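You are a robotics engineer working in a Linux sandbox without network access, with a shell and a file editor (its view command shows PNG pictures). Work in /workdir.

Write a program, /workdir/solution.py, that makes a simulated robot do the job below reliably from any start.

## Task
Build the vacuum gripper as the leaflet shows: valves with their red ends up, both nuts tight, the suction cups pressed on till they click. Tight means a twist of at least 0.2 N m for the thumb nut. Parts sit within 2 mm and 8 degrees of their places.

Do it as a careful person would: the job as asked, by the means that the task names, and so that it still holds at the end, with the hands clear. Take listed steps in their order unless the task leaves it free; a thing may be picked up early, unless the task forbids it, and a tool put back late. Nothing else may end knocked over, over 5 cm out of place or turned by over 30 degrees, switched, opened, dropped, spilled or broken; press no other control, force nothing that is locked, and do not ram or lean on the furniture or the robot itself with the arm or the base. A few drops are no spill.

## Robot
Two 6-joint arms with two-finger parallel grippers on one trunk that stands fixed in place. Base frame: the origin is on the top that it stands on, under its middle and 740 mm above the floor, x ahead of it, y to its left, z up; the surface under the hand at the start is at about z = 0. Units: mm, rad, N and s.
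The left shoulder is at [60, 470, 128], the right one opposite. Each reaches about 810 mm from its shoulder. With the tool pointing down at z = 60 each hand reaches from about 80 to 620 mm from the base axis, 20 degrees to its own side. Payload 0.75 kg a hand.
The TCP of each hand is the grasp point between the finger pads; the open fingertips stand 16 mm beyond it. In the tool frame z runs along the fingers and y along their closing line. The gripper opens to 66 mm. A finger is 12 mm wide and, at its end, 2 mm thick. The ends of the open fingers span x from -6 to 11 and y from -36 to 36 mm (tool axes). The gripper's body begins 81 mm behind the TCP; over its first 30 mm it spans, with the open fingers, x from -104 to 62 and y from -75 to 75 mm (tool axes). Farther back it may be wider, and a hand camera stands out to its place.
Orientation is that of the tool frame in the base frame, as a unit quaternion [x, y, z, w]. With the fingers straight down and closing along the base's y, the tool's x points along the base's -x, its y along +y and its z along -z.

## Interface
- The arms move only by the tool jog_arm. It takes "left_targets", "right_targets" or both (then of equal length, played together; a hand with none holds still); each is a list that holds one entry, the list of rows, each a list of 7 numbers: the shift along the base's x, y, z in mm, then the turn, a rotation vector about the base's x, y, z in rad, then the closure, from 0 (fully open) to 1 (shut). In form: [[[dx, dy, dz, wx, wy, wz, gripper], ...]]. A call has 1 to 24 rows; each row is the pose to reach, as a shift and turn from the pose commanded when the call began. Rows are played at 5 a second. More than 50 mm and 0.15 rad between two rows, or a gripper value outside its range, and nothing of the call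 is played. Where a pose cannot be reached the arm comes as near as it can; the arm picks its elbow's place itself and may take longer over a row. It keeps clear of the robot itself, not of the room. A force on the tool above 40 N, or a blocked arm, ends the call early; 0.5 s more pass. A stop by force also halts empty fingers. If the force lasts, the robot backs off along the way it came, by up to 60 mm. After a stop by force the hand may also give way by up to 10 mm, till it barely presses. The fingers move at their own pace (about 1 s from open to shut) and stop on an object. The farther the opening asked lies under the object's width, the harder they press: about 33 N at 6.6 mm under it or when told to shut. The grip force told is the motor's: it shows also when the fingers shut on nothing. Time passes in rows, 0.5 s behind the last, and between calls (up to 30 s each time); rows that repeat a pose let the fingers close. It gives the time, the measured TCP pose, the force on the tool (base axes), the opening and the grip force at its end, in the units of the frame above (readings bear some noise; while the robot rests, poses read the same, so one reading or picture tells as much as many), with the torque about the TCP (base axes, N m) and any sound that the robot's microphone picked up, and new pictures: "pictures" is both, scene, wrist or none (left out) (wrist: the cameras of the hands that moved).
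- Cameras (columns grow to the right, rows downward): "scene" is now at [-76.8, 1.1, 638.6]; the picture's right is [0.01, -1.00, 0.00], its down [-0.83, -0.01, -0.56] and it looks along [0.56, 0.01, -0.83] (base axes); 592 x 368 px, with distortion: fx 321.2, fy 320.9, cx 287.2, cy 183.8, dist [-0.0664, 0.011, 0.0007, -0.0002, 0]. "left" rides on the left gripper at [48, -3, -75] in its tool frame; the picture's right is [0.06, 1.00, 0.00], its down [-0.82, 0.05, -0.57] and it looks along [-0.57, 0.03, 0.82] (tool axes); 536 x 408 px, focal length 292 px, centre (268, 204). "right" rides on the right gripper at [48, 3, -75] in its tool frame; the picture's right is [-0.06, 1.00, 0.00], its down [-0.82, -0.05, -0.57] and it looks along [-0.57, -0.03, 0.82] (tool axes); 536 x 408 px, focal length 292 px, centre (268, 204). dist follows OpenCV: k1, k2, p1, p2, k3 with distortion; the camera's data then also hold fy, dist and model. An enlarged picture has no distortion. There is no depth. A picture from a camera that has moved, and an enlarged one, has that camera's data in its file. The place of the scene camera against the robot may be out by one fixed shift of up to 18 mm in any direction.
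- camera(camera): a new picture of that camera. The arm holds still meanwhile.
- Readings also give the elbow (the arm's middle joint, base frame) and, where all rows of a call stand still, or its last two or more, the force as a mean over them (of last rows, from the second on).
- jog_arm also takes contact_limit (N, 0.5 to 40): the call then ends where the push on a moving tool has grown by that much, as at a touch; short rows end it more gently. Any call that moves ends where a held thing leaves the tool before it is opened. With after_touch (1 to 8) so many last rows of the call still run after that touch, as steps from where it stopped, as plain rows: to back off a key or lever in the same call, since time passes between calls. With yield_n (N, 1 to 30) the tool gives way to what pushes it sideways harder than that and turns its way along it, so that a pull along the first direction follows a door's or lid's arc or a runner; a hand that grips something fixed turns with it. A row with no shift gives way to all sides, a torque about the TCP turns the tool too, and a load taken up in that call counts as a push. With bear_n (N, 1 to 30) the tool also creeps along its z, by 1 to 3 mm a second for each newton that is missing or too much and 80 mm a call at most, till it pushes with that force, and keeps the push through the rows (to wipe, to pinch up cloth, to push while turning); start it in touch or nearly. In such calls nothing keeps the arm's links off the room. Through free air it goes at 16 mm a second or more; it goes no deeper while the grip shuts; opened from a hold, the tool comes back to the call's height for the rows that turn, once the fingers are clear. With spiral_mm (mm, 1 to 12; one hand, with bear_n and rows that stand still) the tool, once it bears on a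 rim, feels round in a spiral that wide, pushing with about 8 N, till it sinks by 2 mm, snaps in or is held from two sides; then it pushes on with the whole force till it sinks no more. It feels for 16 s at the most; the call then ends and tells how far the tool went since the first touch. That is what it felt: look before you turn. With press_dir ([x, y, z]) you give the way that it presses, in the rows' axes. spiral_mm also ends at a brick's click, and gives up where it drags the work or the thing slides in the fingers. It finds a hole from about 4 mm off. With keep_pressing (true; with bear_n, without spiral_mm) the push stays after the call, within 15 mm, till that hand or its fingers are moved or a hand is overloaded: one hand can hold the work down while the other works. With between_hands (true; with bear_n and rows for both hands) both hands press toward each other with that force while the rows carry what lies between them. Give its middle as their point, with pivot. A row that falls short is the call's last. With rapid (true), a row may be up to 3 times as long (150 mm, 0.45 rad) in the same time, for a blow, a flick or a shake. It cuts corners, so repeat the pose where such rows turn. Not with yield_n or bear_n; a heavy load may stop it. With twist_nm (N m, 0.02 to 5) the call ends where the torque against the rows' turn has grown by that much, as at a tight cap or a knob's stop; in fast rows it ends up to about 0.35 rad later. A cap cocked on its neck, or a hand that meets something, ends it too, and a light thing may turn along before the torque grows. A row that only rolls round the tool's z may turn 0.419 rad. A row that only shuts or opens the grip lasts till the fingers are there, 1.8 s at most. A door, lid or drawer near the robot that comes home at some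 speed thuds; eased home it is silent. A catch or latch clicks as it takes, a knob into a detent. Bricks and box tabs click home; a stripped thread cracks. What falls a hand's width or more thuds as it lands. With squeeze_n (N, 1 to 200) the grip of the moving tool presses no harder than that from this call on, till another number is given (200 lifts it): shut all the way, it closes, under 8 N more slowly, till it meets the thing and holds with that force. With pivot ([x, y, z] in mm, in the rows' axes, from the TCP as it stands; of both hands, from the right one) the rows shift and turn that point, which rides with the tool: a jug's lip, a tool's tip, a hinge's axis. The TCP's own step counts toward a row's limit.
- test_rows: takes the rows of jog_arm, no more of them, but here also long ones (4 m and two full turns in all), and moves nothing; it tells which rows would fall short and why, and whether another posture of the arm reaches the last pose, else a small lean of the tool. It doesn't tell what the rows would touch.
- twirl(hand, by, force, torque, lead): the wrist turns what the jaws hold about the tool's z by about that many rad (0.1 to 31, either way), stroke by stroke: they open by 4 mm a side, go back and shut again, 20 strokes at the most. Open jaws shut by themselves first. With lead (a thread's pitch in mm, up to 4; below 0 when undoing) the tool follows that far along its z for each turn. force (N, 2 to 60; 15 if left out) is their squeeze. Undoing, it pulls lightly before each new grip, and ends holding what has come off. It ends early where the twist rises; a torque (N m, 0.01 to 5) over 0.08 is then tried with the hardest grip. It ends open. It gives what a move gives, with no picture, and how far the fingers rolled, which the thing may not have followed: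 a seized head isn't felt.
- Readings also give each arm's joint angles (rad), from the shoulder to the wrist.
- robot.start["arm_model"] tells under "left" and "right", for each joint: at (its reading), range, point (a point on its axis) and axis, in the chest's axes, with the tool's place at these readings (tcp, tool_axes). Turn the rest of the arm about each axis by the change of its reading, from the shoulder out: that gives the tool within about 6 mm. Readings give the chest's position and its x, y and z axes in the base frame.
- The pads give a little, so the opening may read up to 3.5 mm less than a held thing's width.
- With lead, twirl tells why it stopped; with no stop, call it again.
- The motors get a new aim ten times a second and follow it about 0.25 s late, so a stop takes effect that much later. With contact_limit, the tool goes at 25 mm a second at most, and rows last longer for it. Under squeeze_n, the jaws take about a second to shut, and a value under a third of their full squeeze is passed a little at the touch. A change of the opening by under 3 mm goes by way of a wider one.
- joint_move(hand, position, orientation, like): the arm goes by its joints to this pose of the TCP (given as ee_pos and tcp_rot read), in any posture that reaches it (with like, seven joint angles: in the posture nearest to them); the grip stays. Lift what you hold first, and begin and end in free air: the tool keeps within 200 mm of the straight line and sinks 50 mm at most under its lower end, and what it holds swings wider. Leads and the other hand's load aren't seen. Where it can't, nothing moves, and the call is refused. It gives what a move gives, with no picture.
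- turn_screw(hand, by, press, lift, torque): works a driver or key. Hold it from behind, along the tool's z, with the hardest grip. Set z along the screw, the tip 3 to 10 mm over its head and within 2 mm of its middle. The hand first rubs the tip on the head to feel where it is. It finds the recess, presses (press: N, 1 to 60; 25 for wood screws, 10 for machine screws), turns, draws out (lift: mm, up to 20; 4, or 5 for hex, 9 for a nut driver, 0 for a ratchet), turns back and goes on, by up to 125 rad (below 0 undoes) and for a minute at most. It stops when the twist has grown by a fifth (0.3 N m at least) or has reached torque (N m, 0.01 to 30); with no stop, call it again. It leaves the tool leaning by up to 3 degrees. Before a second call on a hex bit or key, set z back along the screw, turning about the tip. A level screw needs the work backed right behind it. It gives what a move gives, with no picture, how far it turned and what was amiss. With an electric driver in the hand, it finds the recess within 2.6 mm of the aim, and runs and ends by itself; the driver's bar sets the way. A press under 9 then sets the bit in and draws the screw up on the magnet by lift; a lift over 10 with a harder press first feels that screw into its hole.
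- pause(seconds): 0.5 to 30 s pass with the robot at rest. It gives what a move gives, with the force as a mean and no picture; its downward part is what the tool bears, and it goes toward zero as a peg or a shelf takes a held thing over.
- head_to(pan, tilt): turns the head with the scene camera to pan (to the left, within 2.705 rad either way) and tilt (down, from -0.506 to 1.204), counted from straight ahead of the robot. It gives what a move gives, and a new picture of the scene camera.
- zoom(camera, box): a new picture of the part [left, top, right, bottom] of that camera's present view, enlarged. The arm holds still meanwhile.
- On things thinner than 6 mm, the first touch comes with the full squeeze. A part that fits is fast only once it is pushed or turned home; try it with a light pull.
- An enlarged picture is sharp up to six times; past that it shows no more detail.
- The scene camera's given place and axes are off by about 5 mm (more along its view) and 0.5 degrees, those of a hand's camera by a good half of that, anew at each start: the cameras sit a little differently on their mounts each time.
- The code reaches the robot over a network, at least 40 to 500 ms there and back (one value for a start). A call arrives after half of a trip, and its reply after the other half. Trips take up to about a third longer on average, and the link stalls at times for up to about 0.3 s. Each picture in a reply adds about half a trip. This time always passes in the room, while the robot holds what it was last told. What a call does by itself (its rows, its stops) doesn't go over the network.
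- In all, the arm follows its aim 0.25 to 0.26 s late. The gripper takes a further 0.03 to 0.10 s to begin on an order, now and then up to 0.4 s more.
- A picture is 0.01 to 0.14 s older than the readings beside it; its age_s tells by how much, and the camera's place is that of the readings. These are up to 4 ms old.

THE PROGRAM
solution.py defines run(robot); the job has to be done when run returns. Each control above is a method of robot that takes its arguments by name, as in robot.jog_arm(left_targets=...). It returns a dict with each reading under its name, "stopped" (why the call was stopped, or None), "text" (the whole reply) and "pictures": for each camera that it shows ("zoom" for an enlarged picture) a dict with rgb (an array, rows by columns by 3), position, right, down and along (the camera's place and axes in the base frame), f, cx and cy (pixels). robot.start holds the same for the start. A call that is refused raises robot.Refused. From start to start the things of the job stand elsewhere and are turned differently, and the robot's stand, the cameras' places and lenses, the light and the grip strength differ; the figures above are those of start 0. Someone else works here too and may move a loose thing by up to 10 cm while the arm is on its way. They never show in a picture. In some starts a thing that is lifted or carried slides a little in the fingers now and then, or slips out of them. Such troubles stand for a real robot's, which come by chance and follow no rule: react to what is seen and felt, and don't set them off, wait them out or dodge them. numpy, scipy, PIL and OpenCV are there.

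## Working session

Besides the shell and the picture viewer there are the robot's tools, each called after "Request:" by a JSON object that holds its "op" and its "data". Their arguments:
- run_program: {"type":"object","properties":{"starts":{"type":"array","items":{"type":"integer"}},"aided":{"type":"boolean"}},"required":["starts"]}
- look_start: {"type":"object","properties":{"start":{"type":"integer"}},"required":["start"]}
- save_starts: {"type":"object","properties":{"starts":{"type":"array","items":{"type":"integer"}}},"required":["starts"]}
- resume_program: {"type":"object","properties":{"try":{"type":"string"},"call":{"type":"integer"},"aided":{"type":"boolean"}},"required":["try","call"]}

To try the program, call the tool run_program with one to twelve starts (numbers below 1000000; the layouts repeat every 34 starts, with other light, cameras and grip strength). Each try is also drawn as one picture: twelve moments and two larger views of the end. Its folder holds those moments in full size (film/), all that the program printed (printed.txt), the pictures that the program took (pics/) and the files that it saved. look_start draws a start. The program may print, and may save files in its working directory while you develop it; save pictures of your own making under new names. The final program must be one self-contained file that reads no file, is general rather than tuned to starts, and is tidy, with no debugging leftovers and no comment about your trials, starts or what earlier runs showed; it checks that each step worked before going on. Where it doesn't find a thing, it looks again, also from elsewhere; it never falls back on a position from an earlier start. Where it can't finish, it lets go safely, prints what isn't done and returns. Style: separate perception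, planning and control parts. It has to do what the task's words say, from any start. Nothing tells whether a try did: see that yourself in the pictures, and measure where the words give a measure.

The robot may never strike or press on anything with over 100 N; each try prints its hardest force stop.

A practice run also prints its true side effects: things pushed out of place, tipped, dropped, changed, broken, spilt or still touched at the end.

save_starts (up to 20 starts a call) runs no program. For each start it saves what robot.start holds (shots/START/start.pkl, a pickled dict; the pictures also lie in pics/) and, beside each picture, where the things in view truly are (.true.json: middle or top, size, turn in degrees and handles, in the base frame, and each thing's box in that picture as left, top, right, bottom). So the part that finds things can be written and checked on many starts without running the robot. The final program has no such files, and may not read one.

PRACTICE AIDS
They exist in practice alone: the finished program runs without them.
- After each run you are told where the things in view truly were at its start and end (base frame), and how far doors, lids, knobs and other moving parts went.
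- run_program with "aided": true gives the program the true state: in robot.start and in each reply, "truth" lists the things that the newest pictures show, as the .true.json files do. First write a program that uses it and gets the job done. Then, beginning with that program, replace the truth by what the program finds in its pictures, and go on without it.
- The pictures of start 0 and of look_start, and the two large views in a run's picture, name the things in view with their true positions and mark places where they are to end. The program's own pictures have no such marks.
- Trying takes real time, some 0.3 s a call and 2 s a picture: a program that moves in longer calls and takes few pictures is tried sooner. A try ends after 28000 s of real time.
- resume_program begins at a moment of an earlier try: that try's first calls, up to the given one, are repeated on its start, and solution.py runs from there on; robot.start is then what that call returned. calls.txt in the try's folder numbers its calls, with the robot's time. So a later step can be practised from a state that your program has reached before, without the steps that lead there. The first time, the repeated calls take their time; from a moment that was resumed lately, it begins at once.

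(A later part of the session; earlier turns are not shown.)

```bash
cd /workdir && cat src/a_geometry.py src/b1_robot.py src/b2_parts.py src/b3_layout.py
```

```text
"""Builds the vacuum gripper of the leaflet with two arms.

The file has four parts: geometry and part models, perception, planning and control.
Lengths are in mm and angles in rad; a pose is a 4 x 4 matrix.
"""
import copy
import itertools
from dataclasses import dataclass
from functools import cached_property, partial

import cv2
import numpy as np
from scipy.optimize import least_squares, linear_sum_assignment
from scipy.spatial import ConvexHull
from scipy.spatial.transform import Rotation

cv2.setNumThreads(1)

# ======================================================================================
# Geometry
# ======================================================================================

UP = np.array([0.0, 0.0, 1.0])


def pose_of(position=(0, 0, 0), turn=(0, 0, 0)):
    """Pose from a position and either a rotation vector or a rotation matrix."""
    turn = np.asarray(turn, float)
    pose = np.eye(4)
    pose[:3, :3] = turn if turn.ndim == 2 else cv2.Rodrigues(turn)[0]
    pose[:3, 3] = position
    return pose


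def about_z(angle):
    c, s = np.cos(angle), np.sin(angle)
    return np.array([[c, -s, 0], [s, c, 0], [0, 0, 1]])


def about_y(angle):
    c, s = np.cos(angle), np.sin(angle)
    return np.array([[c, 0, s], [0, 1, 0], [-s, 0, c]])


def upright(x, y, z=0.0, yaw=0.0):
    return pose_of((x, y, z), (0, 0, yaw))


def inverse(pose):
    return pose_of(-pose[:3, 3] @ pose[:3, :3], pose[:3, :3].T)


def carry(pose, points):
    return np.asarray(points, float) @ pose[:3, :3].T + pose[:3, 3]


def shifted(pose, shift):
    return pose_of(shift) @ pose


def turn_about(point, turn):
    return pose_of(point, turn) @ pose_of(-np.asarray(point, float))


def turn_vector(matrix):
    return Rotation.from_matrix(matrix[:3, :3]).as_rotvec()


def difference(pose, origin):
    """Shift and turn, in the common frame, that lead from origin to pose."""
    return np.r_[pose[:3, 3] - origin[:3, 3], turn_vector(pose[:3, :3] @ origin[:3, :3].T)]


def motion_map(pose):
    """Takes a small shift and turn of a body, in its own frame, into the frame of its pose."""
    turn, lever = pose[:3, :3], np.cross(np.eye(3), pose[:3, 3])
    return np.block([[turn, lever @ turn], [np.zeros((3, 3)), turn]])


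def yaw_of(pose):
    return float(np.arctan2(pose[1, 0], pose[0, 0]))


def lean_of(pose):
    return float(np.arccos(np.clip(pose[2, 2], -1, 1)))


def levelled(pose, z=0.0):
    return upright(pose[0, 3], pose[1, 3], z, yaw_of(pose))


def between(start, end, share):
    change = share * difference(end, start)
    return pose_of(start[:3, 3] + change[:3], pose_of(turn=change[3:])[:3, :3] @ start[:3, :3])


def wrap(angle, period=2 * np.pi):
    return (angle + period / 2) % period - period / 2


def unit(vectors):
    return vectors / np.maximum(np.linalg.norm(vectors, axis=-1, keepdims=True), 1e-9)


def length(vector):
    return float(np.linalg.norm(vector))


def ring(x, y, z, radius, count=32):
    angle = np.arange(count) * 2 * np.pi / count
    return np.c_[x + radius * np.cos(angle), y + radius * np.sin(angle), np.full(count, z)]


def rectangle(x, y, z, width, depth):
    corners = ((-1, -1), (1, -1), (1, 1), (-1, 1))
    return np.array([(x + i * width / 2, y + j * depth / 2, z) for i, j in corners])


def block(x, y, width, depth, low, high):
    return np.r_[rectangle(x, y, low, width, depth), rectangle(x, y, high, width, depth)]


def turned(profile, x=0.0, y=0.0, count=32):
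    """Corners of a convex body of revolution with the given (radius, height) profile."""
    return np.concatenate([ring(x, y, z, radius, count) for radius, z in profile])


def ahead_of(corners, z):
    """Corners of the piece of a convex body that lies beyond z."""
    front, back = corners[corners[:, 2] > z], corners[corners[:, 2] <= z, None]
    cuts = back + (front - back) * (z - back[..., 2:]) / (front - back)[..., 2:]
    return np.r_[front, cuts.reshape(-1, 3)]


def along_loop(corners, spacing):
    """Evenly spaced points on a closed polygon, and the polygon's direction at each."""
    sides = np.roll(corners, -1, axis=0) - corners
    ends = np.cumsum(np.linalg.norm(sides, axis=1))
    count = max(12, int(ends[-1] / spacing))
    way = (np.arange(count) + 0.5) * ends[-1] / count
    side = np.searchsorted(ends, way)
    direction = unit(sides[side])
    return corners[side] + sides[side] - direction * (ends[side] - way)[:, None], direction


class Solid:
    """A convex body, given by its corners."""

    def __init__(self, corners):
        self.corners = np.asarray(corners, float)
        self.middle = self.corners.mean(axis=0)
        self.radius = np.linalg.norm(self.corners - self.middle, axis=1).max()

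    @cached_property
    def planes(self):
        return np.unique(ConvexHull(self.corners).equations.round(4), axis=0)

    def distance(self, points):
        """Signed distance of the points from the body; a little short beside its edges."""
        return (points @ self.planes[:, :3].T + self.planes[:, 3]).max(axis=1)

    def hides(self, points, eye, margin):
        """Which points the body, grown by the margin, hides from the eye."""
        sight = unit(points - eye)
        hidden = np.linalg.norm(np.cross(sight, self.middle - eye), axis=1) < self.radius + 1
        start = points[hidden] @ self.planes[:, :3].T + self.planes[:, 3] - margin
        rate = (eye - points[hidden]) @ self.planes[:, :3].T
        crossing = -start / np.where(abs(rate) < 1e-9, 1e-9, rate)
        enter = np.where(rate < -1e-9, crossing, 0).max(axis=1)
        leave = np.where(rate < -1e-9, 1, crossing).min(axis=1)
        hidden[hidden] = np.maximum(enter, 0) < np.minimum(leave, 1)
        return hidden


class Shape:
    """A body as a camera sees it.

    Its contour is the joint outline of the convex `solids` and the closed edges in `loops`.
    The convex `bulk` gives no contour, but hides what lies behind it. `holes` are the edges
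    of dark holes that show from above.
    """

    def __init__(self, solids=(), loops=(), bulk=(), holes=(), spacing=1.0):
        self.outlined = [Solid(corners) for corners in solids]
        self.solids = self.outlined + [Solid(corners) for corners in bulk]
        self.spacing = spacing
        self.edges = [along_loop(loop, spacing) for loop in loops]
        self.holes = [along_loop(loop, spacing) for loop in holes]
        self.corners = np.concatenate([solid.corners for solid in self.solids])

    def distance(self, points):
        return np.min([solid.distance(points) for solid in self.solids], axis=0)

    def contour(self, view):
        """Points and directions of the contour, if the body has the pose `view` in the
        camera's frame. An outline runs clockwise in the picture."""
        eye = inverse(view)[:3, 3]
        pieces = self.edges + [self._outline(solid, view, eye) for solid in self.outlined]
        points, tangents = (np.concatenate(column) for column in zip(*pieces))
        seen = carry(view, points)[:, 2] > 10
        for solid in self.solids:
            seen &= ~solid.hides(points, eye, -0.3)
        pieces = [(points[seen], tangents[seen])]
        pieces += [hole for hole in self.holes if unit(eye - hole[0][0])[2] > 0.5]
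        return tuple(np.concatenate(column) for column in zip(*pieces))

    def _outline(self, solid, view, eye):
        local = carry(view, solid.corners)
        flat = (1000 * local[:, :2] / np.maximum(local[:, 2:], 1)).astype(np.float32)
        hull = cv2.convexHull(flat, returnPoints=False)[:, 0]
        points, tangents = along_loop(solid.corners[hull], self.spacing)
        free = np.ones(len(points), bool)
        for other in self.outlined:
            if other is not solid and length(other.middle - solid.middle) < 25:
                free &= ~other.hides(2 * points - eye, eye, 0.1)
        return points[free], tangents[free]


# ======================================================================================
# Models of the robot and of the parts
# ======================================================================================

JOINTS = [0, 1, 3, 4, 5, 6]


class Kinematics:
    """An arm of waist, shoulder, elbow and a three-axis wrist, as its motors read it.
    With all joints at zero it points straight up; the rolls count anticlockwise."""

    def __init__(self, model, tcp):
        points = np.array(model["point"], float)[JOINTS] + tcp - model["tcp"]
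        axes = np.array(model["axis"], float)[JOINTS]
        self.shoulder, elbow, wrist = points[1], points[2], points[4]
        self.upper, self.fore = length(elbow - self.shoulder), length(wrist - elbow)
        self.hand = length(tcp - wrist)
        self.signs = np.sign([axes[0, 2], 1, 1, axes[3] @ (wrist - elbow), 1,
                              axes[5] @ (tcp - wrist)])
        self.limits = np.sort(np.array(model["range"])[JOINTS] * self.signs[:, None])
        joints = self.from_reading(model["at"])
        upper = about_z(-joints[0]) @ (elbow - self.shoulder)
        self.bend = np.arctan2(upper[0], upper[2]) - joints[1]

    def from_reading(self, reading):
        return np.array(reading, float)[JOINTS] * self.signs

    def links(self, joints):
        """The tool's pose, and each joint's axis and a point on it."""
        waist = about_z(joints[0])
        elbow = self.shoulder + self.upper * waist @ about_y(joints[1] + self.bend)[:, 2]
        forearm = waist @ about_y(joints[1] + joints[2]) @ about_z(joints[3])
        wrist = elbow + self.fore * forearm[:, 2]
        hand = forearm @ about_y(joints[4]) @ about_z(joints[5])
        axes = np.array([UP, waist[:, 1], waist[:, 1], forearm[:, 2], forearm[:, 1], hand[:, 2]])
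        points = np.array([self.shoulder, self.shoulder, elbow, wrist, wrist, wrist])
        return pose_of(wrist + self.hand * hand[:, 2], hand), axes, points

    def forward(self, joints):
        return self.links(joints)[0]

    def jacobian(self, joints):
        pose, axes, points = self.links(joints)
        return np.r_[np.cross(axes, pose[:3, 3] - points).T, axes.T]

    def weight_torques(self, joints):
        """What the arm's own weight puts on each joint, in N m."""
        pose, axes, points = self.links(joints)
        masses = ((0.4 * points[1] + 0.6 * points[2], 0.8, 2),
                  (0.5 * points[2] + 0.5 * points[4], 0.7, 4),
                  (0.5 * points[4] + 0.5 * pose[:3, 3] - 8 * pose[:3, 0], 0.9, 6))
        levers = sum(mass * (place - points) * (np.arange(6) < borne_by)[:, None]
                     for place, mass, borne_by in masses)
        return 9.81e-3 * (axes[:, 1] * levers[:, 0] - axes[:, 0] * levers[:, 1])

    def solve(self, pose):
        """The joints for a pose, with the elbow up and the wrist bent down; None if too far."""
        reach = pose[:3, 3] - self.hand * pose[:3, 2] - self.shoulder
        cosine = (reach @ reach - self.upper ** 2 - self.fore ** 2) / (2 * self.upper * self.fore)
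        if abs(cosine) > 1:
            return None
        fold = np.arccos(cosine)
        waist = np.arctan2(reach[1], reach[0])
        rise = np.arctan2(np.hypot(*reach[:2]), reach[2]) - np.arctan2(
            self.fore * np.sin(fold), self.upper + self.fore * cosine)
        rest = (about_z(waist) @ about_y(rise + fold)).T @ pose[:3, :3]
        return np.array([waist, rise - self.bend, fold + self.bend,
                         np.arctan2(rest[1, 2], rest[0, 2]), np.arccos(np.clip(rest[2, 2], -1, 1)),
                         np.arctan2(rest[2, 1], -rest[2, 0])])


FINGERTIP = 16.0
PAD_MIDDLE = 2.5        # along the tool's x
FULL_OPENING = 66.0


def finger_corners(side, opening, sections):
    """Corners of a finger from (z, x from, x to, inner y, outer y) sections, in tool axes."""
    return np.array([(x, side * (opening / 2 + y), z) for z, *span in sections
                     for x in span[:2] for y in span[2:]])


def finger_ends(opening):
    sections = ((FINGERTIP, -1.7, 8.3, 0, 1.8), (-30, -18.7, 15.3, 4.8, 27.2))
    return [finger_corners(side, opening, sections) for side in (-1, 1)]


def whole_fingers(opening):
    sections = ((FINGERTIP, -1.7, 8.3, 0, 1.8), (-30, -18.7, 15.3, 0, 27.2),
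                (-45, -25, 22, 0, 50), (-81, -38, 23, 0, 50))
    return [finger_corners(side, opening, sections) for side in (-1, 1)]


HAND_BODY = (block(-5, 0, 66, 150, -111, -81), block(-66, 0, 76, 50, -111, -81),
             block(-95, 0, 90, 50, -180, -100), block(0, 0, 90, 90, -200, -111),
             block(45, 0, 34, 34, -111, -72))


def trunk_shape(shoulders):
    """The post that bears the head, and the feet of the arms."""
    bulk = [turned([(49, 0), (49, 45)], count=12), turned([(42, 45), (31, 105)], count=12),
            np.r_[ring(0, 0, 105, 19, 12), ring(-105, 0, 500, 19, 12)]]
    for x, y, _ in shoulders:
        bulk += [turned([(105, 0), (105, 20)], x, y, 8), turned([(70, 0), (70, 170)], x, y, 12),
                 block(x - 130, y, 150, 130, 0, 80)]
    return Shape(bulk=bulk)


# A part's frame has its origin in the middle of its underside. The housing's x points from the
# filter's pocket to the ejector's, and its y to the air fitting.
LENGTH, WIDTH = 240.0, 120.0
RIM_LEVEL, FLOOR_LEVEL, POCKET_LEVEL, STUD_LEVEL = 30.0, 16.0, 6.0, 47.0
GASKET_THICKNESS, PLATE_THICKNESS = 3.0, 6.0
CORNER_PORTS = [(x, y) for x in (-68, 68) for y in (-32, 32)]
MIDDLE_PORTS = [(0, -32), (0, 32)]
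PORTS = CORNER_PORTS + MIDDLE_PORTS
STUDS = [(-105, 0), (105, 0)]
FILTER_POCKET, EJECTOR_POCKET = (-38, 0), (38, 0)


def housing_shape():
    loops = [rectangle(0, 0, z, LENGTH, WIDTH) for z in (0, RIM_LEVEL)]
    loops += [rectangle(0, 0, z, 182.2, 104.2) for z in (FLOOR_LEVEL, RIM_LEVEL)]
    loops += [ring(*port, FLOOR_LEVEL, 8.0) for port in PORTS]
    loops += [ring(*FILTER_POCKET, FLOOR_LEVEL, 13.05),
              rectangle(*EJECTOR_POCKET, FLOOR_LEVEL, 19.3, 33.2)]
    bulk = [block(0, 0, LENGTH, WIDTH, 0, FLOOR_LEVEL), block(38, 70, 16, 20, 6, 24)]
    bulk += [block(x, 0, 28.9, WIDTH, 0, RIM_LEVEL) for x in (-105.55, 105.55)]
    bulk += [block(0, y, LENGTH, 7.9, 0, RIM_LEVEL) for y in (-56.05, 56.05)]
    bulk += [turned([(4, RIM_LEVEL), (4, STUD_LEVEL)], *stud, 12) for stud in STUDS]
    return Shape(loops=loops, bulk=bulk, spacing=3.0)


def gasket_shape():
    top = GASKET_THICKNESS
    loops = [rectangle(0, 0, top, LENGTH, WIDTH)] + [ring(*port, top, 9.0) for port in PORTS]
    loops += [ring(*stud, top, 4.75) for stud in STUDS]
    loops += [rectangle(x, 0, top, 46, 36) for x in (-33, 33)]
    bulk = [block(0, y, LENGTH, 42, 0, top) for y in (-39, 39)]
    bulk += [block(x, 0, width, 36, 0, top) for x, width in ((-88, 64), (0, 20), (88, 64))]
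    return Shape(loops=loops, bulk=bulk, spacing=3.0)


def plate_shape():
    top = PLATE_THICKNESS
    solids = [np.r_[block(0, 0, 20.5, 16.5, top, top + 18),
                    block(0, 0, 22, 16.5, top + 0.7, top + 17.3),
                    block(0, 0, 20.5, 18, top + 0.7, top + 17.3)]]
    for ports, base, radius in ((CORNER_PORTS, 9.5, 5.1), (MIDDLE_PORTS, 8.0, 3.5)):
        hexagon = turned([(base, top), (base, top + 3)], count=6)[:, [1, 0, 2]]
        nipple = [(radius, top + 3), (radius, top + 10.4), (radius - 1.8, top + 12.2)]
        for x, y in ports:
            solids += [hexagon + (x, y, 0), turned(nipple, x, y, 12)]
    loops = [rectangle(0, 0, top, LENGTH, WIDTH)] + [ring(*stud, top, 4.8) for stud in STUDS]
    return Shape(solids, loops, [block(0, 0, LENGTH, WIDTH, 0, top)], spacing=3.0)


def cup_shape(lip, bellows, collar, height, folds, hollow):
    solids = [turned([(collar, height - 10), (lip, height - 1), (lip - 1, height)])]
    solids += [turned([(bellows - 3, z - 2.5), (bellows, z - 0.5), (bellows, z + 0.5),
                       (bellows - 3, z + 2.5)]) for z in folds]
    solids += [turned([(collar, 0), (collar, height - 10)], count=16)]
    return Shape(solids, holes=[ring(0, 0, height - hollow, 2.45)])


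def ejector_shape():
    body = np.r_[rectangle(0, 0, 0, 15.4, 29.4), block(0, 0, 18, 32, 1.3, 22)]
    return Shape([body], holes=[ring(0, y, 22, 4.2) for y in (-8.3, 8.3)])


def discs(radius, low, high, ys=(0,)):
    return Shape([turned([(radius, low), (radius, high)], 0, y, 16) for y in ys])


@dataclass(eq=False)
class Kind:
    """A kind of part, how it looks and how it is held."""
    name: str
    shape: Shape
    height: float
    colour: str = None
    marker: tuple = None        # a colour, and the shape at the top that has it
    tint: tuple = None          # weights of red, green and blue that set it off from the bench
    grain: float = 0.4          # how far its edges stray from the model, in pixels
    widths: tuple = ()          # between the fingers, closing along its x and along its y
    grip_depth: float = 10.0    # how far the fingertips reach below its top
    squeeze: float = 200.0      # N
    lying: float = np.pi / 2    # how far it leans when it lies on its side
    waist: float = None         # the height at which it is taken when it lies
    is_round: bool = True
    has_thin_rim: bool = False  # held by it, it can tip toward a finger


WARM, COLD, DARK = (0.5, 0, -0.5), (-0.5, 0, 0.5), (-0.33, -0.33, -0.33)
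HOUSING = Kind("housing", housing_shape(), RIM_LEVEL, is_round=False)
GASKET = Kind("gasket", gasket_shape(), GASKET_THICKNESS, "green", widths=(20,), grip_depth=8,
              squeeze=15, is_round=False, has_thin_rim=True)
PLATE = Kind("cup plate", plate_shape(), 24, "yellow", widths=(22, 18), grip_depth=14,
             is_round=False)
EJECTOR = Kind("ejector", ejector_shape(), 22, "orange", ("dark", discs(4.2, 21.5, 22, (-8.3, 8.3))),
               WARM, widths=(18, 32), waist=13, is_round=False)
FILTER = Kind("filter", Shape([turned([(11.4, 0), (12.4, 1), (12.4, 20.3), (10.7, 22)])]), 22,
              "pale", ("white", discs(12, 19.5, 22)), (1, 0, -0.8), widths=(24.8,), waist=13)
VALVE = Kind("valve", Shape([turned([(6, 0), (7.4, 1.4), (7.4, 21.6), (7, 22)])],
                            holes=[ring(0, 0, 22, 2.3)]),
             22, "red or olive", ("red", discs(7.4, 18.5, 22)), WARM, widths=(14.8,), waist=13)
NUT = Kind("thumb nut", Shape([turned([(12.5, 8), (13.5, 9), (13.5, 18.5), (12, 20)]),
                               turned([(8.5, 0), (8.5, 8)], count=16)]),
           20, "black", tint=DARK, grain=1.5, widths=(27,), grip_depth=12, waist=14)
LARGE_CUP = Kind("large cup", cup_shape(20.9, 15.9, 10, 36, (15.5, 23.5), 7.5), 36, "blue",
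                 tint=COLD, widths=(41.8,), grip_depth=6.5, lying=1.3, waist=35, has_thin_rim=True)
SMALL_CUP = Kind("small cup", cup_shape(15.8, 12, 8, 32, (15, 21.6), 6), 32, "yellow",
                 tint=WARM, widths=(31.6,), grip_depth=6.5, lying=1.33, waist=31, has_thin_rim=True)
SMALL_KINDS = (EJECTOR, FILTER, VALVE, NUT, LARGE_CUP, SMALL_CUP)


@dataclass(eq=False)
class Seat:
    """A part's place in the housing's frame. It first meets the assembly `entry` above that."""
    kind: Kind
    pose: np.ndarray
    entry: float


PLATE_LEVEL = RIM_LEVEL + GASKET_THICKNESS
PLATE_TOP = PLATE_LEVEL + PLATE_THICKNESS

# The seats in the order of the leaflet's steps.
SEATS = [Seat(kind, upright(x, y, z), entry) for kind, places, z, entry in (
    (EJECTOR, [EJECTOR_POCKET], POCKET_LEVEL, FLOOR_LEVEL - POCKET_LEVEL),
    (FILTER, [FILTER_POCKET], POCKET_LEVEL, FLOOR_LEVEL - POCKET_LEVEL),
    (VALVE, PORTS, POCKET_LEVEL, FLOOR_LEVEL - POCKET_LEVEL),
    (GASKET, [(0, 0)], RIM_LEVEL, STUD_LEVEL - RIM_LEVEL),
    (PLATE, [(0, 0)], PLATE_LEVEL, STUD_LEVEL - PLATE_LEVEL),
    (NUT, STUDS, PLATE_TOP, STUD_LEVEL - PLATE_TOP),
    (LARGE_CUP, CORNER_PORTS, PLATE_TOP + 3, 9.0),
    (SMALL_CUP, MIDDLE_PORTS, PLATE_TOP + 3, 9.0)) for x, y in places]


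@dataclass(eq=False)
class Part:
    """A part, where it was last seen and how surely."""
    kind: Kind
    pose: np.ndarray
    score: float = 1.0
    seen_closely: bool = False

    @property
    def middle(self):
        return carry(self.pose, (0, 0, self.kind.height / 2))

    @property
    def rest(self):
        lean = lean_of(self.pose)
        return "upright" if lean < 0.7 else "lying" if lean < 2.3 else "upside down"

    @property
    def is_astray(self):
        """Whether it does anything but stand on the bench, or a large one on its stand."""
        return lean_of(self.pose) > 0.15 or self.pose[2, 3] > (5 if self.kind in SMALL_KINDS else 22)

    def is_near(self, other):
        return self.kind is other.kind and length((self.middle - other.middle)[:2]) < 12


COLLISION = 100.0   # the cost of touching something


class Obstacles:
    """The bodies that a hand has to keep off."""
    ENOUGH = 20.0

    def __init__(self, shapes, parts):
        self.bodies = [(solid, np.eye(4)) for shape in shapes for solid in shape.solids]
        self.bodies += [(solid, inverse(part.pose)) for part in parts
                        for solid in part.kind.shape.solids]
        self.middles = [(solid.middle - to_body[:3, 3]) @ to_body[:3, :3]
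                        for solid, to_body in self.bodies]

    def gaps(self, points):
        """How far the points stay from the bench and from each body that is near."""
        gaps = [points[:, 2].min() + 3]
        low, high = points.min(axis=0), points.max(axis=0)
        for (solid, to_body), middle in zip(self.bodies, self.middles):
            reach = solid.radius + self.ENOUGH
            if (middle > low - reach).all() and (middle < high + reach).all():
                near = points[np.square(points - middle).sum(axis=1) < reach ** 2]
                if len(near):
                    gaps.append(solid.distance(carry(to_body, near)).min())
        return np.minimum(gaps, self.ENOUGH)

    def crowding(self, points):
        gaps = self.gaps(points)
        return float(0.03 * (self.ENOUGH - gaps).sum() + 0.6 * np.maximum(6 - gaps, 0).sum()
                     + COLLISION * (gaps.min() < 0.3))

    def distances(self, points):
        return np.min([solid.distance(carry(to_body, points)) for solid, to_body in self.bodies],
                      axis=0)


class Layout:
    """What is known to be where."""

    def __init__(self, trunk):
        self.trunk = trunk
        self.furniture, self.stands, self.loose = [], [], []
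        self.assembly = None    # the housing's pose
        self.filled = []        # the seats that hold their parts

    @property
    def built(self):
        if self.assembly is None:
            return []
        return [Part(HOUSING, self.assembly)] + [Part(seat.kind, self.assembly @ seat.pose)
                                                 for seat in self.filled]

    @property
    def top(self):
        """The uppermost of housing, gasket and plate in the assembly, as a seat."""
        layers = [seat for seat in self.filled if seat.kind not in SMALL_KINDS]
        return layers[-1] if layers else Seat(HOUSING, np.eye(4), 0.0)

    @property
    def exposed(self):
        """The small parts that show on top of the assembly."""
        seats = itertools.takewhile(lambda seat: seat.kind in SMALL_KINDS, reversed(self.filled))
        return [Part(seat.kind, self.assembly @ seat.pose) for seat in seats]

    def open_seats(self, kind=None):
        return [seat for seat in SEATS if seat not in self.filled and kind in (None, seat.kind)]

    def obstacles(self, but=None):
        stands = self.stands if but is None or but.kind in SMALL_KINDS else []
        return Obstacles([self.trunk] + self.furniture + stands,
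                         [part for part in self.loose + self.built if part is not but])

    def levels_under(self, point, kind):
        """The heights at which a part of the kind can rest over a point."""
        column = np.array([(point[0], point[1], z) for z in np.arange(0.5, 50)])
        large = [part for part in self.loose + self.built if part.kind not in SMALL_KINDS]
        inside = Obstacles([self.trunk] + self.stands, large).distances(column) < 0
        levels = [column[inside, 2].max() + 0.5 if inside.any() else 0.0]
        for seat in self.open_seats(kind):
            place = (self.assembly @ seat.pose)[:3, 3]
            if length(place[:2] - point[:2]) < 5:
                levels += [place[2], place[2] + seat.entry]
        return levels
```

```bash
cd /workdir && cat src/c1_vision.py src/c3_calibration.py
```

```text
# ======================================================================================
# Perception
# ======================================================================================

BENCH_TONE = np.array([-0.18, 0.12])

# Tests on the logarithms of red over green, blue over green, and brightness over the bench's.
COLOURS = {
    "red": lambda r, b, v: (r > 0.45) & (b > -0.5),
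    "red or olive": lambda r, b, v: ((r > 0.3) & (b > -0.5)) | (
        (r > -0.15) & (r < 0.16) & (b < -0.15) & (b > -1.1) & (v < -0.2)),
    "orange": lambda r, b, v: (r > 0.36) & (b < -0.45) & (r < 0.8),
    "yellow": lambda r, b, v: (r < 0.4) & (b < -0.65),
    "green": lambda r, b, v: (r < -0.35) & (b < -0.12),
    "blue": lambda r, b, v: (r < -0.3) & (b > 0.33),
    "wood": lambda r, b, v: (r > 0.12) & (r < 0.4) & (b < -0.2) & (b > -0.65),
    "pale": lambda r, b, v: (r - b > -0.17) & (r - b < 0.25) & (v > -0.6),
    "white": lambda r, b, v: (r - b > -0.17) & (r - b < 0.25) & (v > 0.03),
    "black": lambda r, b, v: (v < -0.8) & (r - b > -0.26) & (r - b < 0.3) & (abs(r) < 0.3),
    "dark": lambda r, b, v: v < -0.7,
    "bench": lambda r, b, v: (abs(r + 0.19) < 0.11) & (abs(b - 0.13) < 0.1) & (v > -0.6),
}


def tones_of(rgb):
    """Logarithms of red over green, of blue over green and of the green itself."""
    red, green, blue = cv2.split(np.log(rgb + 4))
    return red - green, blue - green, green


class Picture:
    """An undistorted picture with its camera's pose as the robot reads it.
    `tone` is the bench's colour in this camera; without it, the picture has to show mostly bench.
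    """

    def __init__(self, data, tone=None):
        self.rgb = np.asarray(data["rgb"], np.uint8)
        self.f = float(data["f"])
        self.centre = np.array([data["cx"], data["cy"]], float)
        self.size = np.array(self.rgb.shape[1::-1])
        axes = np.array([data["right"], data["down"], data["along"]], float).T
        self.read_pose = pose_of(data["position"], Rotation.from_matrix(axes).as_matrix())
        self.pose = self.read_pose
        self.covered = np.zeros(self.rgb.shape[:2], np.uint8)
        self.smooth = cv2.GaussianBlur(self.rgb.astype(np.float32), (0, 0), 0.9)
        self.tone = self._commonest_tone() if tone is None else tone
        self.shades = self._shades()

    def _commonest_tone(self):
        r, b, green = tones_of(self.smooth[::3, ::3])
        tones = np.dstack([r, b])[(green > np.log(75)) & (b > r) & (r > -0.35) & (b < 0.3)]
        counts, rs, bs = np.histogram2d(*tones.T, np.arange(-0.4, 0.4, 0.02))
        row, column = cv2.minMaxLoc(cv2.GaussianBlur(counts, (0, 0), 1.0))[3][::-1]
        near = abs(tones - (rs[row] + 0.01, bs[column] + 0.01)).max(axis=1) < 0.05
        return np.median(tones[near], axis=0)

    def _shades(self):
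        """What the colour tests take, with the camera's cast and exposure taken out."""
        r, b, green = tones_of(self.smooth)
        bench = (np.hypot(r - self.tone[0], b - self.tone[1]) < 0.05) & (green > np.log(75))
        level = np.median(green[bench]) if bench.mean() > 0.08 else np.log(145)
        r, b = (tone + float(cast) for tone, cast in zip((r, b), BENCH_TONE - self.tone))
        return r, b, np.maximum(np.maximum(r, b), 0) + green - float(level + BENCH_TONE[1])

    def colour(self, name):
        return COLOURS[name](*self.shades).astype(np.uint8)

    def view_of(self, pose):
        return inverse(self.pose) @ pose

    def cover(self, shape, pose, margin=2):
        """Leaves out of all later searches what the shape hides."""
        self.covered = self.covered | self.mask_of(shape, self.view_of(pose), margin)

    def project(self, local):
        return self.centre + self.f * local[..., :2] / np.maximum(local[..., 2:], 1.0)

    def pixel(self, points):
        return self.project(carry(inverse(self.pose), points))

    def on_level(self, pixels, z):
        """Where the rays through the pixels meet the height z."""
        flat = (np.asarray(pixels, float) - self.centre) / self.f
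        rays = np.concatenate([flat, np.ones_like(flat[..., :1])], axis=-1) @ self.pose[:3, :3].T
        return self.pose[:3, 3] + rays * (z - self.pose[2, 3]) / np.minimum(rays[..., 2:], -0.05)

    def mask_of(self, shape, view, margin=0):
        """The pixels that a shape with the pose `view` in the camera's frame takes up."""
        mask = np.zeros_like(self.covered)
        for solid in shape.solids:
            corners = ahead_of(carry(view, solid.corners), 10.0)
            if not len(corners):
                continue
            hull = cv2.convexHull(self.project(corners).astype(np.int32))
            cv2.fillConvexPoly(mask, hull, 1)
            if margin:
                cv2.polylines(mask, [hull], True, 1, 2 * int(margin))
        return mask

    def shows(self, pixels, border=3):
        inside = ((pixels > border) & (pixels < self.size - border)).all(axis=-1)
        index = pixels.astype(int).clip(0, self.size - 1)
        return inside & (self.covered[index[..., 1], index[..., 0]] == 0)

    def sample(self, image, pixels):
        at = (pixels - 0.5).astype(np.float32)
        return cv2.remap(image, at[..., 0], at[..., 1], cv2.INTER_LINEAR,
                         borderMode=cv2.BORDER_REPLICATE)

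    def contrast(self, tint):
        """The picture as one weighted sum of its colours, or whole if no tint is given."""
        return self.smooth if tint is None else self.smooth @ np.float32(tint)


@dataclass
class Fit:
    """A shape's pose in a camera's frame, and how well the picture bears it out."""
    view: np.ndarray
    matched: int
    visible: int
    information: np.ndarray

    @property
    def share(self):
        return self.matched / max(self.visible, 1)

    @property
    def merit(self):
        return self.matched * self.share


def projected_contour(picture, shape, view):
    points, tangents = shape.contour(view)
    pixels = picture.project(carry(view, points))
    direction = unit(picture.project(carry(view, points + 0.1 * tangents)) - pixels)
    return points, pixels, np.c_[direction[:, 1], -direction[:, 0]]


def nearest_edges(picture, image, pixels, normals, reach):
    """Offset along each normal to the clearest edge within reach, and its strength.
    In a one-channel image only edges that fall along the normal count."""
    steps = np.arange(-reach - 1, reach + 1.01, 0.5)
    line = pixels[:, None] + steps[:, None] * normals[:, None]
    aside = 1.5 * np.c_[-normals[:, 1], normals[:, 0]][:, None]
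    profile = sum(picture.sample(image, line + k * aside) for k in (-1, 0, 1)) / 3
    slope = profile[:, :-2] - profile[:, 2:]
    if slope.ndim == 3:
        slope = 100 * np.linalg.norm(slope, axis=2) / (np.median(profile.mean(2), 1)[:, None] + 20)
    steps = steps[1:-1]
    peak = (slope[:, 1:-1] >= slope[:, :-2]) & (slope[:, 1:-1] >= slope[:, 2:])
    favour = np.exp(-0.8 * (steps[1:-1] / reach) ** 2)
    best = np.where(peak, slope[:, 1:-1] * favour, -1).argmax(axis=1)
    rows = np.arange(len(best))
    before, at, after = (slope[rows, best + k] for k in range(3))
    fine = np.clip(0.5 * (before - after) / np.minimum(before - 2 * at + after, -1e-6), -1, 1)
    return steps[best + 1] + 0.5 * fine, np.where(peak[rows, best], at, 0)


def fit_shape(picture, shape, view, spread, reach, tint=None, grain=0.4, frame=None):
    """Moves a shape from the pose `view` until its contour lies on the picture's edges, which
    may be `reach` pixels away. `spread` says how far it may shift along, and turn about, the
    axes of `frame` or else its own."""
    image, prior = picture.contrast(tint), view
    own = np.eye(4) if frame is None else inverse(picture.view_of(frame)) @ view
    stiffness = motion_map(own) / np.array(spread)[:, None]
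    stiffness = stiffness.T @ stiffness
    fit = Fit(view, 0, 0, stiffness)
    for span in np.geomspace(reach, 2.0, 8):
        points, pixels, normals = projected_contour(picture, shape, view)
        shown = picture.shows(pixels)
        if shown.sum() < 8:
            return Fit(view, 0, int(shown.sum()), stiffness)
        points, pixels, normals = points[shown], pixels[shown], normals[shown]
        offsets, strength = nearest_edges(picture, image, pixels, normals, span)
        usable = (strength > 2.0) & picture.shows(pixels + offsets[:, None] * normals)
        local = carry(view, points)
        pull = np.c_[normals, -(normals * local[:, :2]).sum(1) / local[:, 2]] / local[:, 2:]
        pull = picture.f * pull @ view[:3, :3]
        jacobian = np.c_[pull, np.cross(points, pull)]
        away = difference(inverse(prior) @ view, np.eye(4))
        scale = max(span / 4, grain)
        step = np.zeros(6)
        for width in (3 * scale, 2 * scale, scale, scale):
            weight = usable / (1 + ((offsets - jacobian @ step) / width) ** 2) / (3 * scale) ** 2
            information = jacobian.T @ (jacobian * weight[:, None]) + stiffness
            step = np.linalg.solve(information, jacobian.T @ (weight * offsets) - stiffness @ away)
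        view = view @ pose_of(step[:3], step[3:])
        matched = usable & (abs(offsets - jacobian @ step) < 2 * grain)
        fit = Fit(view, int(matched.sum()), len(points), information)
    return fit


class ArmModel:
    """Where the hand and its camera truly are at given joint readings.

    `errors` holds, in units of their likely size, the joints' offsets, their give under the
    arm's weight, and the shift and turn of the camera on its mount.
    """
    LIKELY = np.r_[[0.03] * 6, 0.003, 0.003, 0.02, 0.02, [3.0] * 3, [0.005] * 3]

    def __init__(self, kinematics, read_mount):
        self.kinematics = kinematics
        self.read_mount = read_mount
        self.errors = np.zeros(len(self.LIKELY))
        self.fingers_at = None

    def joint_errors(self, joints):
        errors = self.errors * self.LIKELY
        return errors[:6] + np.r_[0, errors[6:10], 0] * self.kinematics.weight_torques(joints)

    @property
    def mount(self):
        """The camera's pose on the last link."""
        errors = (self.errors * self.LIKELY)[10:]
        return pose_of(self.read_mount[:3, 3] + errors[:3],
                       pose_of(turn=errors[3:])[:3, :3] @ self.read_mount[:3, :3])

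    @property
    def finger_shift(self):
        """The grasp point on the last link, as the camera shows it."""
        return np.zeros(3) if self.fingers_at is None else carry(self.mount, self.fingers_at)

    def last_link(self, joints):
        return self.kinematics.forward(joints + self.joint_errors(joints))

    def camera(self, joints):
        return self.last_link(joints) @ self.mount

    def tool(self, joints):
        return self.last_link(joints) @ pose_of(self.finger_shift)

    def joints_for(self, tool):
        """The readings at which the tool has the given pose; None if it is out of reach."""
        true = self.kinematics.solve(tool @ pose_of(-self.finger_shift))
        return None if true is None else true - self.joint_errors(true - self.joint_errors(true))


def find_fingers(picture, model, opening):
    """Where the grasp point lies in the hand camera's frame; None if the fingers are unclear."""
    view = inverse(model.mount) @ pose_of(model.finger_shift)
    shape = Shape(finger_ends(opening))
    picture = copy.copy(picture)
    picture.covered = np.zeros_like(picture.covered)
    picture.covered[int(picture.project(carry(view, (0, 0, -18)))[1]):] = 1
    spread = np.array([5, 5, 5, 1e-4, 1e-4, 1e-4])
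    for reach in (8, 4):
        fit = fit_shape(picture, shape, view, spread, reach, DARK, 0.6)
        view = fit.view
    return view[:3, 3] if fit.share > 0.4 else None


def whitening(fit, camera):
    """Weights for the shift and turn by which a camera pose misses the one that a fit gives."""
    to_camera = motion_map(shifted(camera @ fit.view, -camera[:3, 3]))
    scatter = to_camera @ np.linalg.inv(fit.information) @ to_camera.T
    return np.linalg.cholesky(np.linalg.inv(scatter + np.diag([0.4] * 3 + [0.002] * 3) ** 2)).T


def calibrate(models, sightings, housing):
    """Sets the arms' errors from sightings (model, joints, fit) of the housing, and gives the
    housing's pose. `housing` is where the scene camera puts it."""
    weights = [whitening(fit, model.camera(joints)) for model, joints, fit in sightings]

    def housing_at(values):
        return upright(*(housing[:2, 3] + 12 * values[:2]), 0, yaw_of(housing) + 0.02 * values[2])

    def misses(values):
        for model, errors in zip(models, np.split(values[3:], len(models))):
            model.errors = errors
        pose = housing_at(values)
        return np.concatenate([values] + [
            weight @ difference(model.camera(joints), pose @ inverse(fit.view))
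            for (model, joints, fit), weight in zip(sightings, weights)])

    start = np.concatenate([np.zeros(3)] + [model.errors for model in models])
    values = least_squares(misses, start, loss="soft_l1", f_scale=3.0, max_nfev=12).x
    misses(values)
    return housing_at(values)
```

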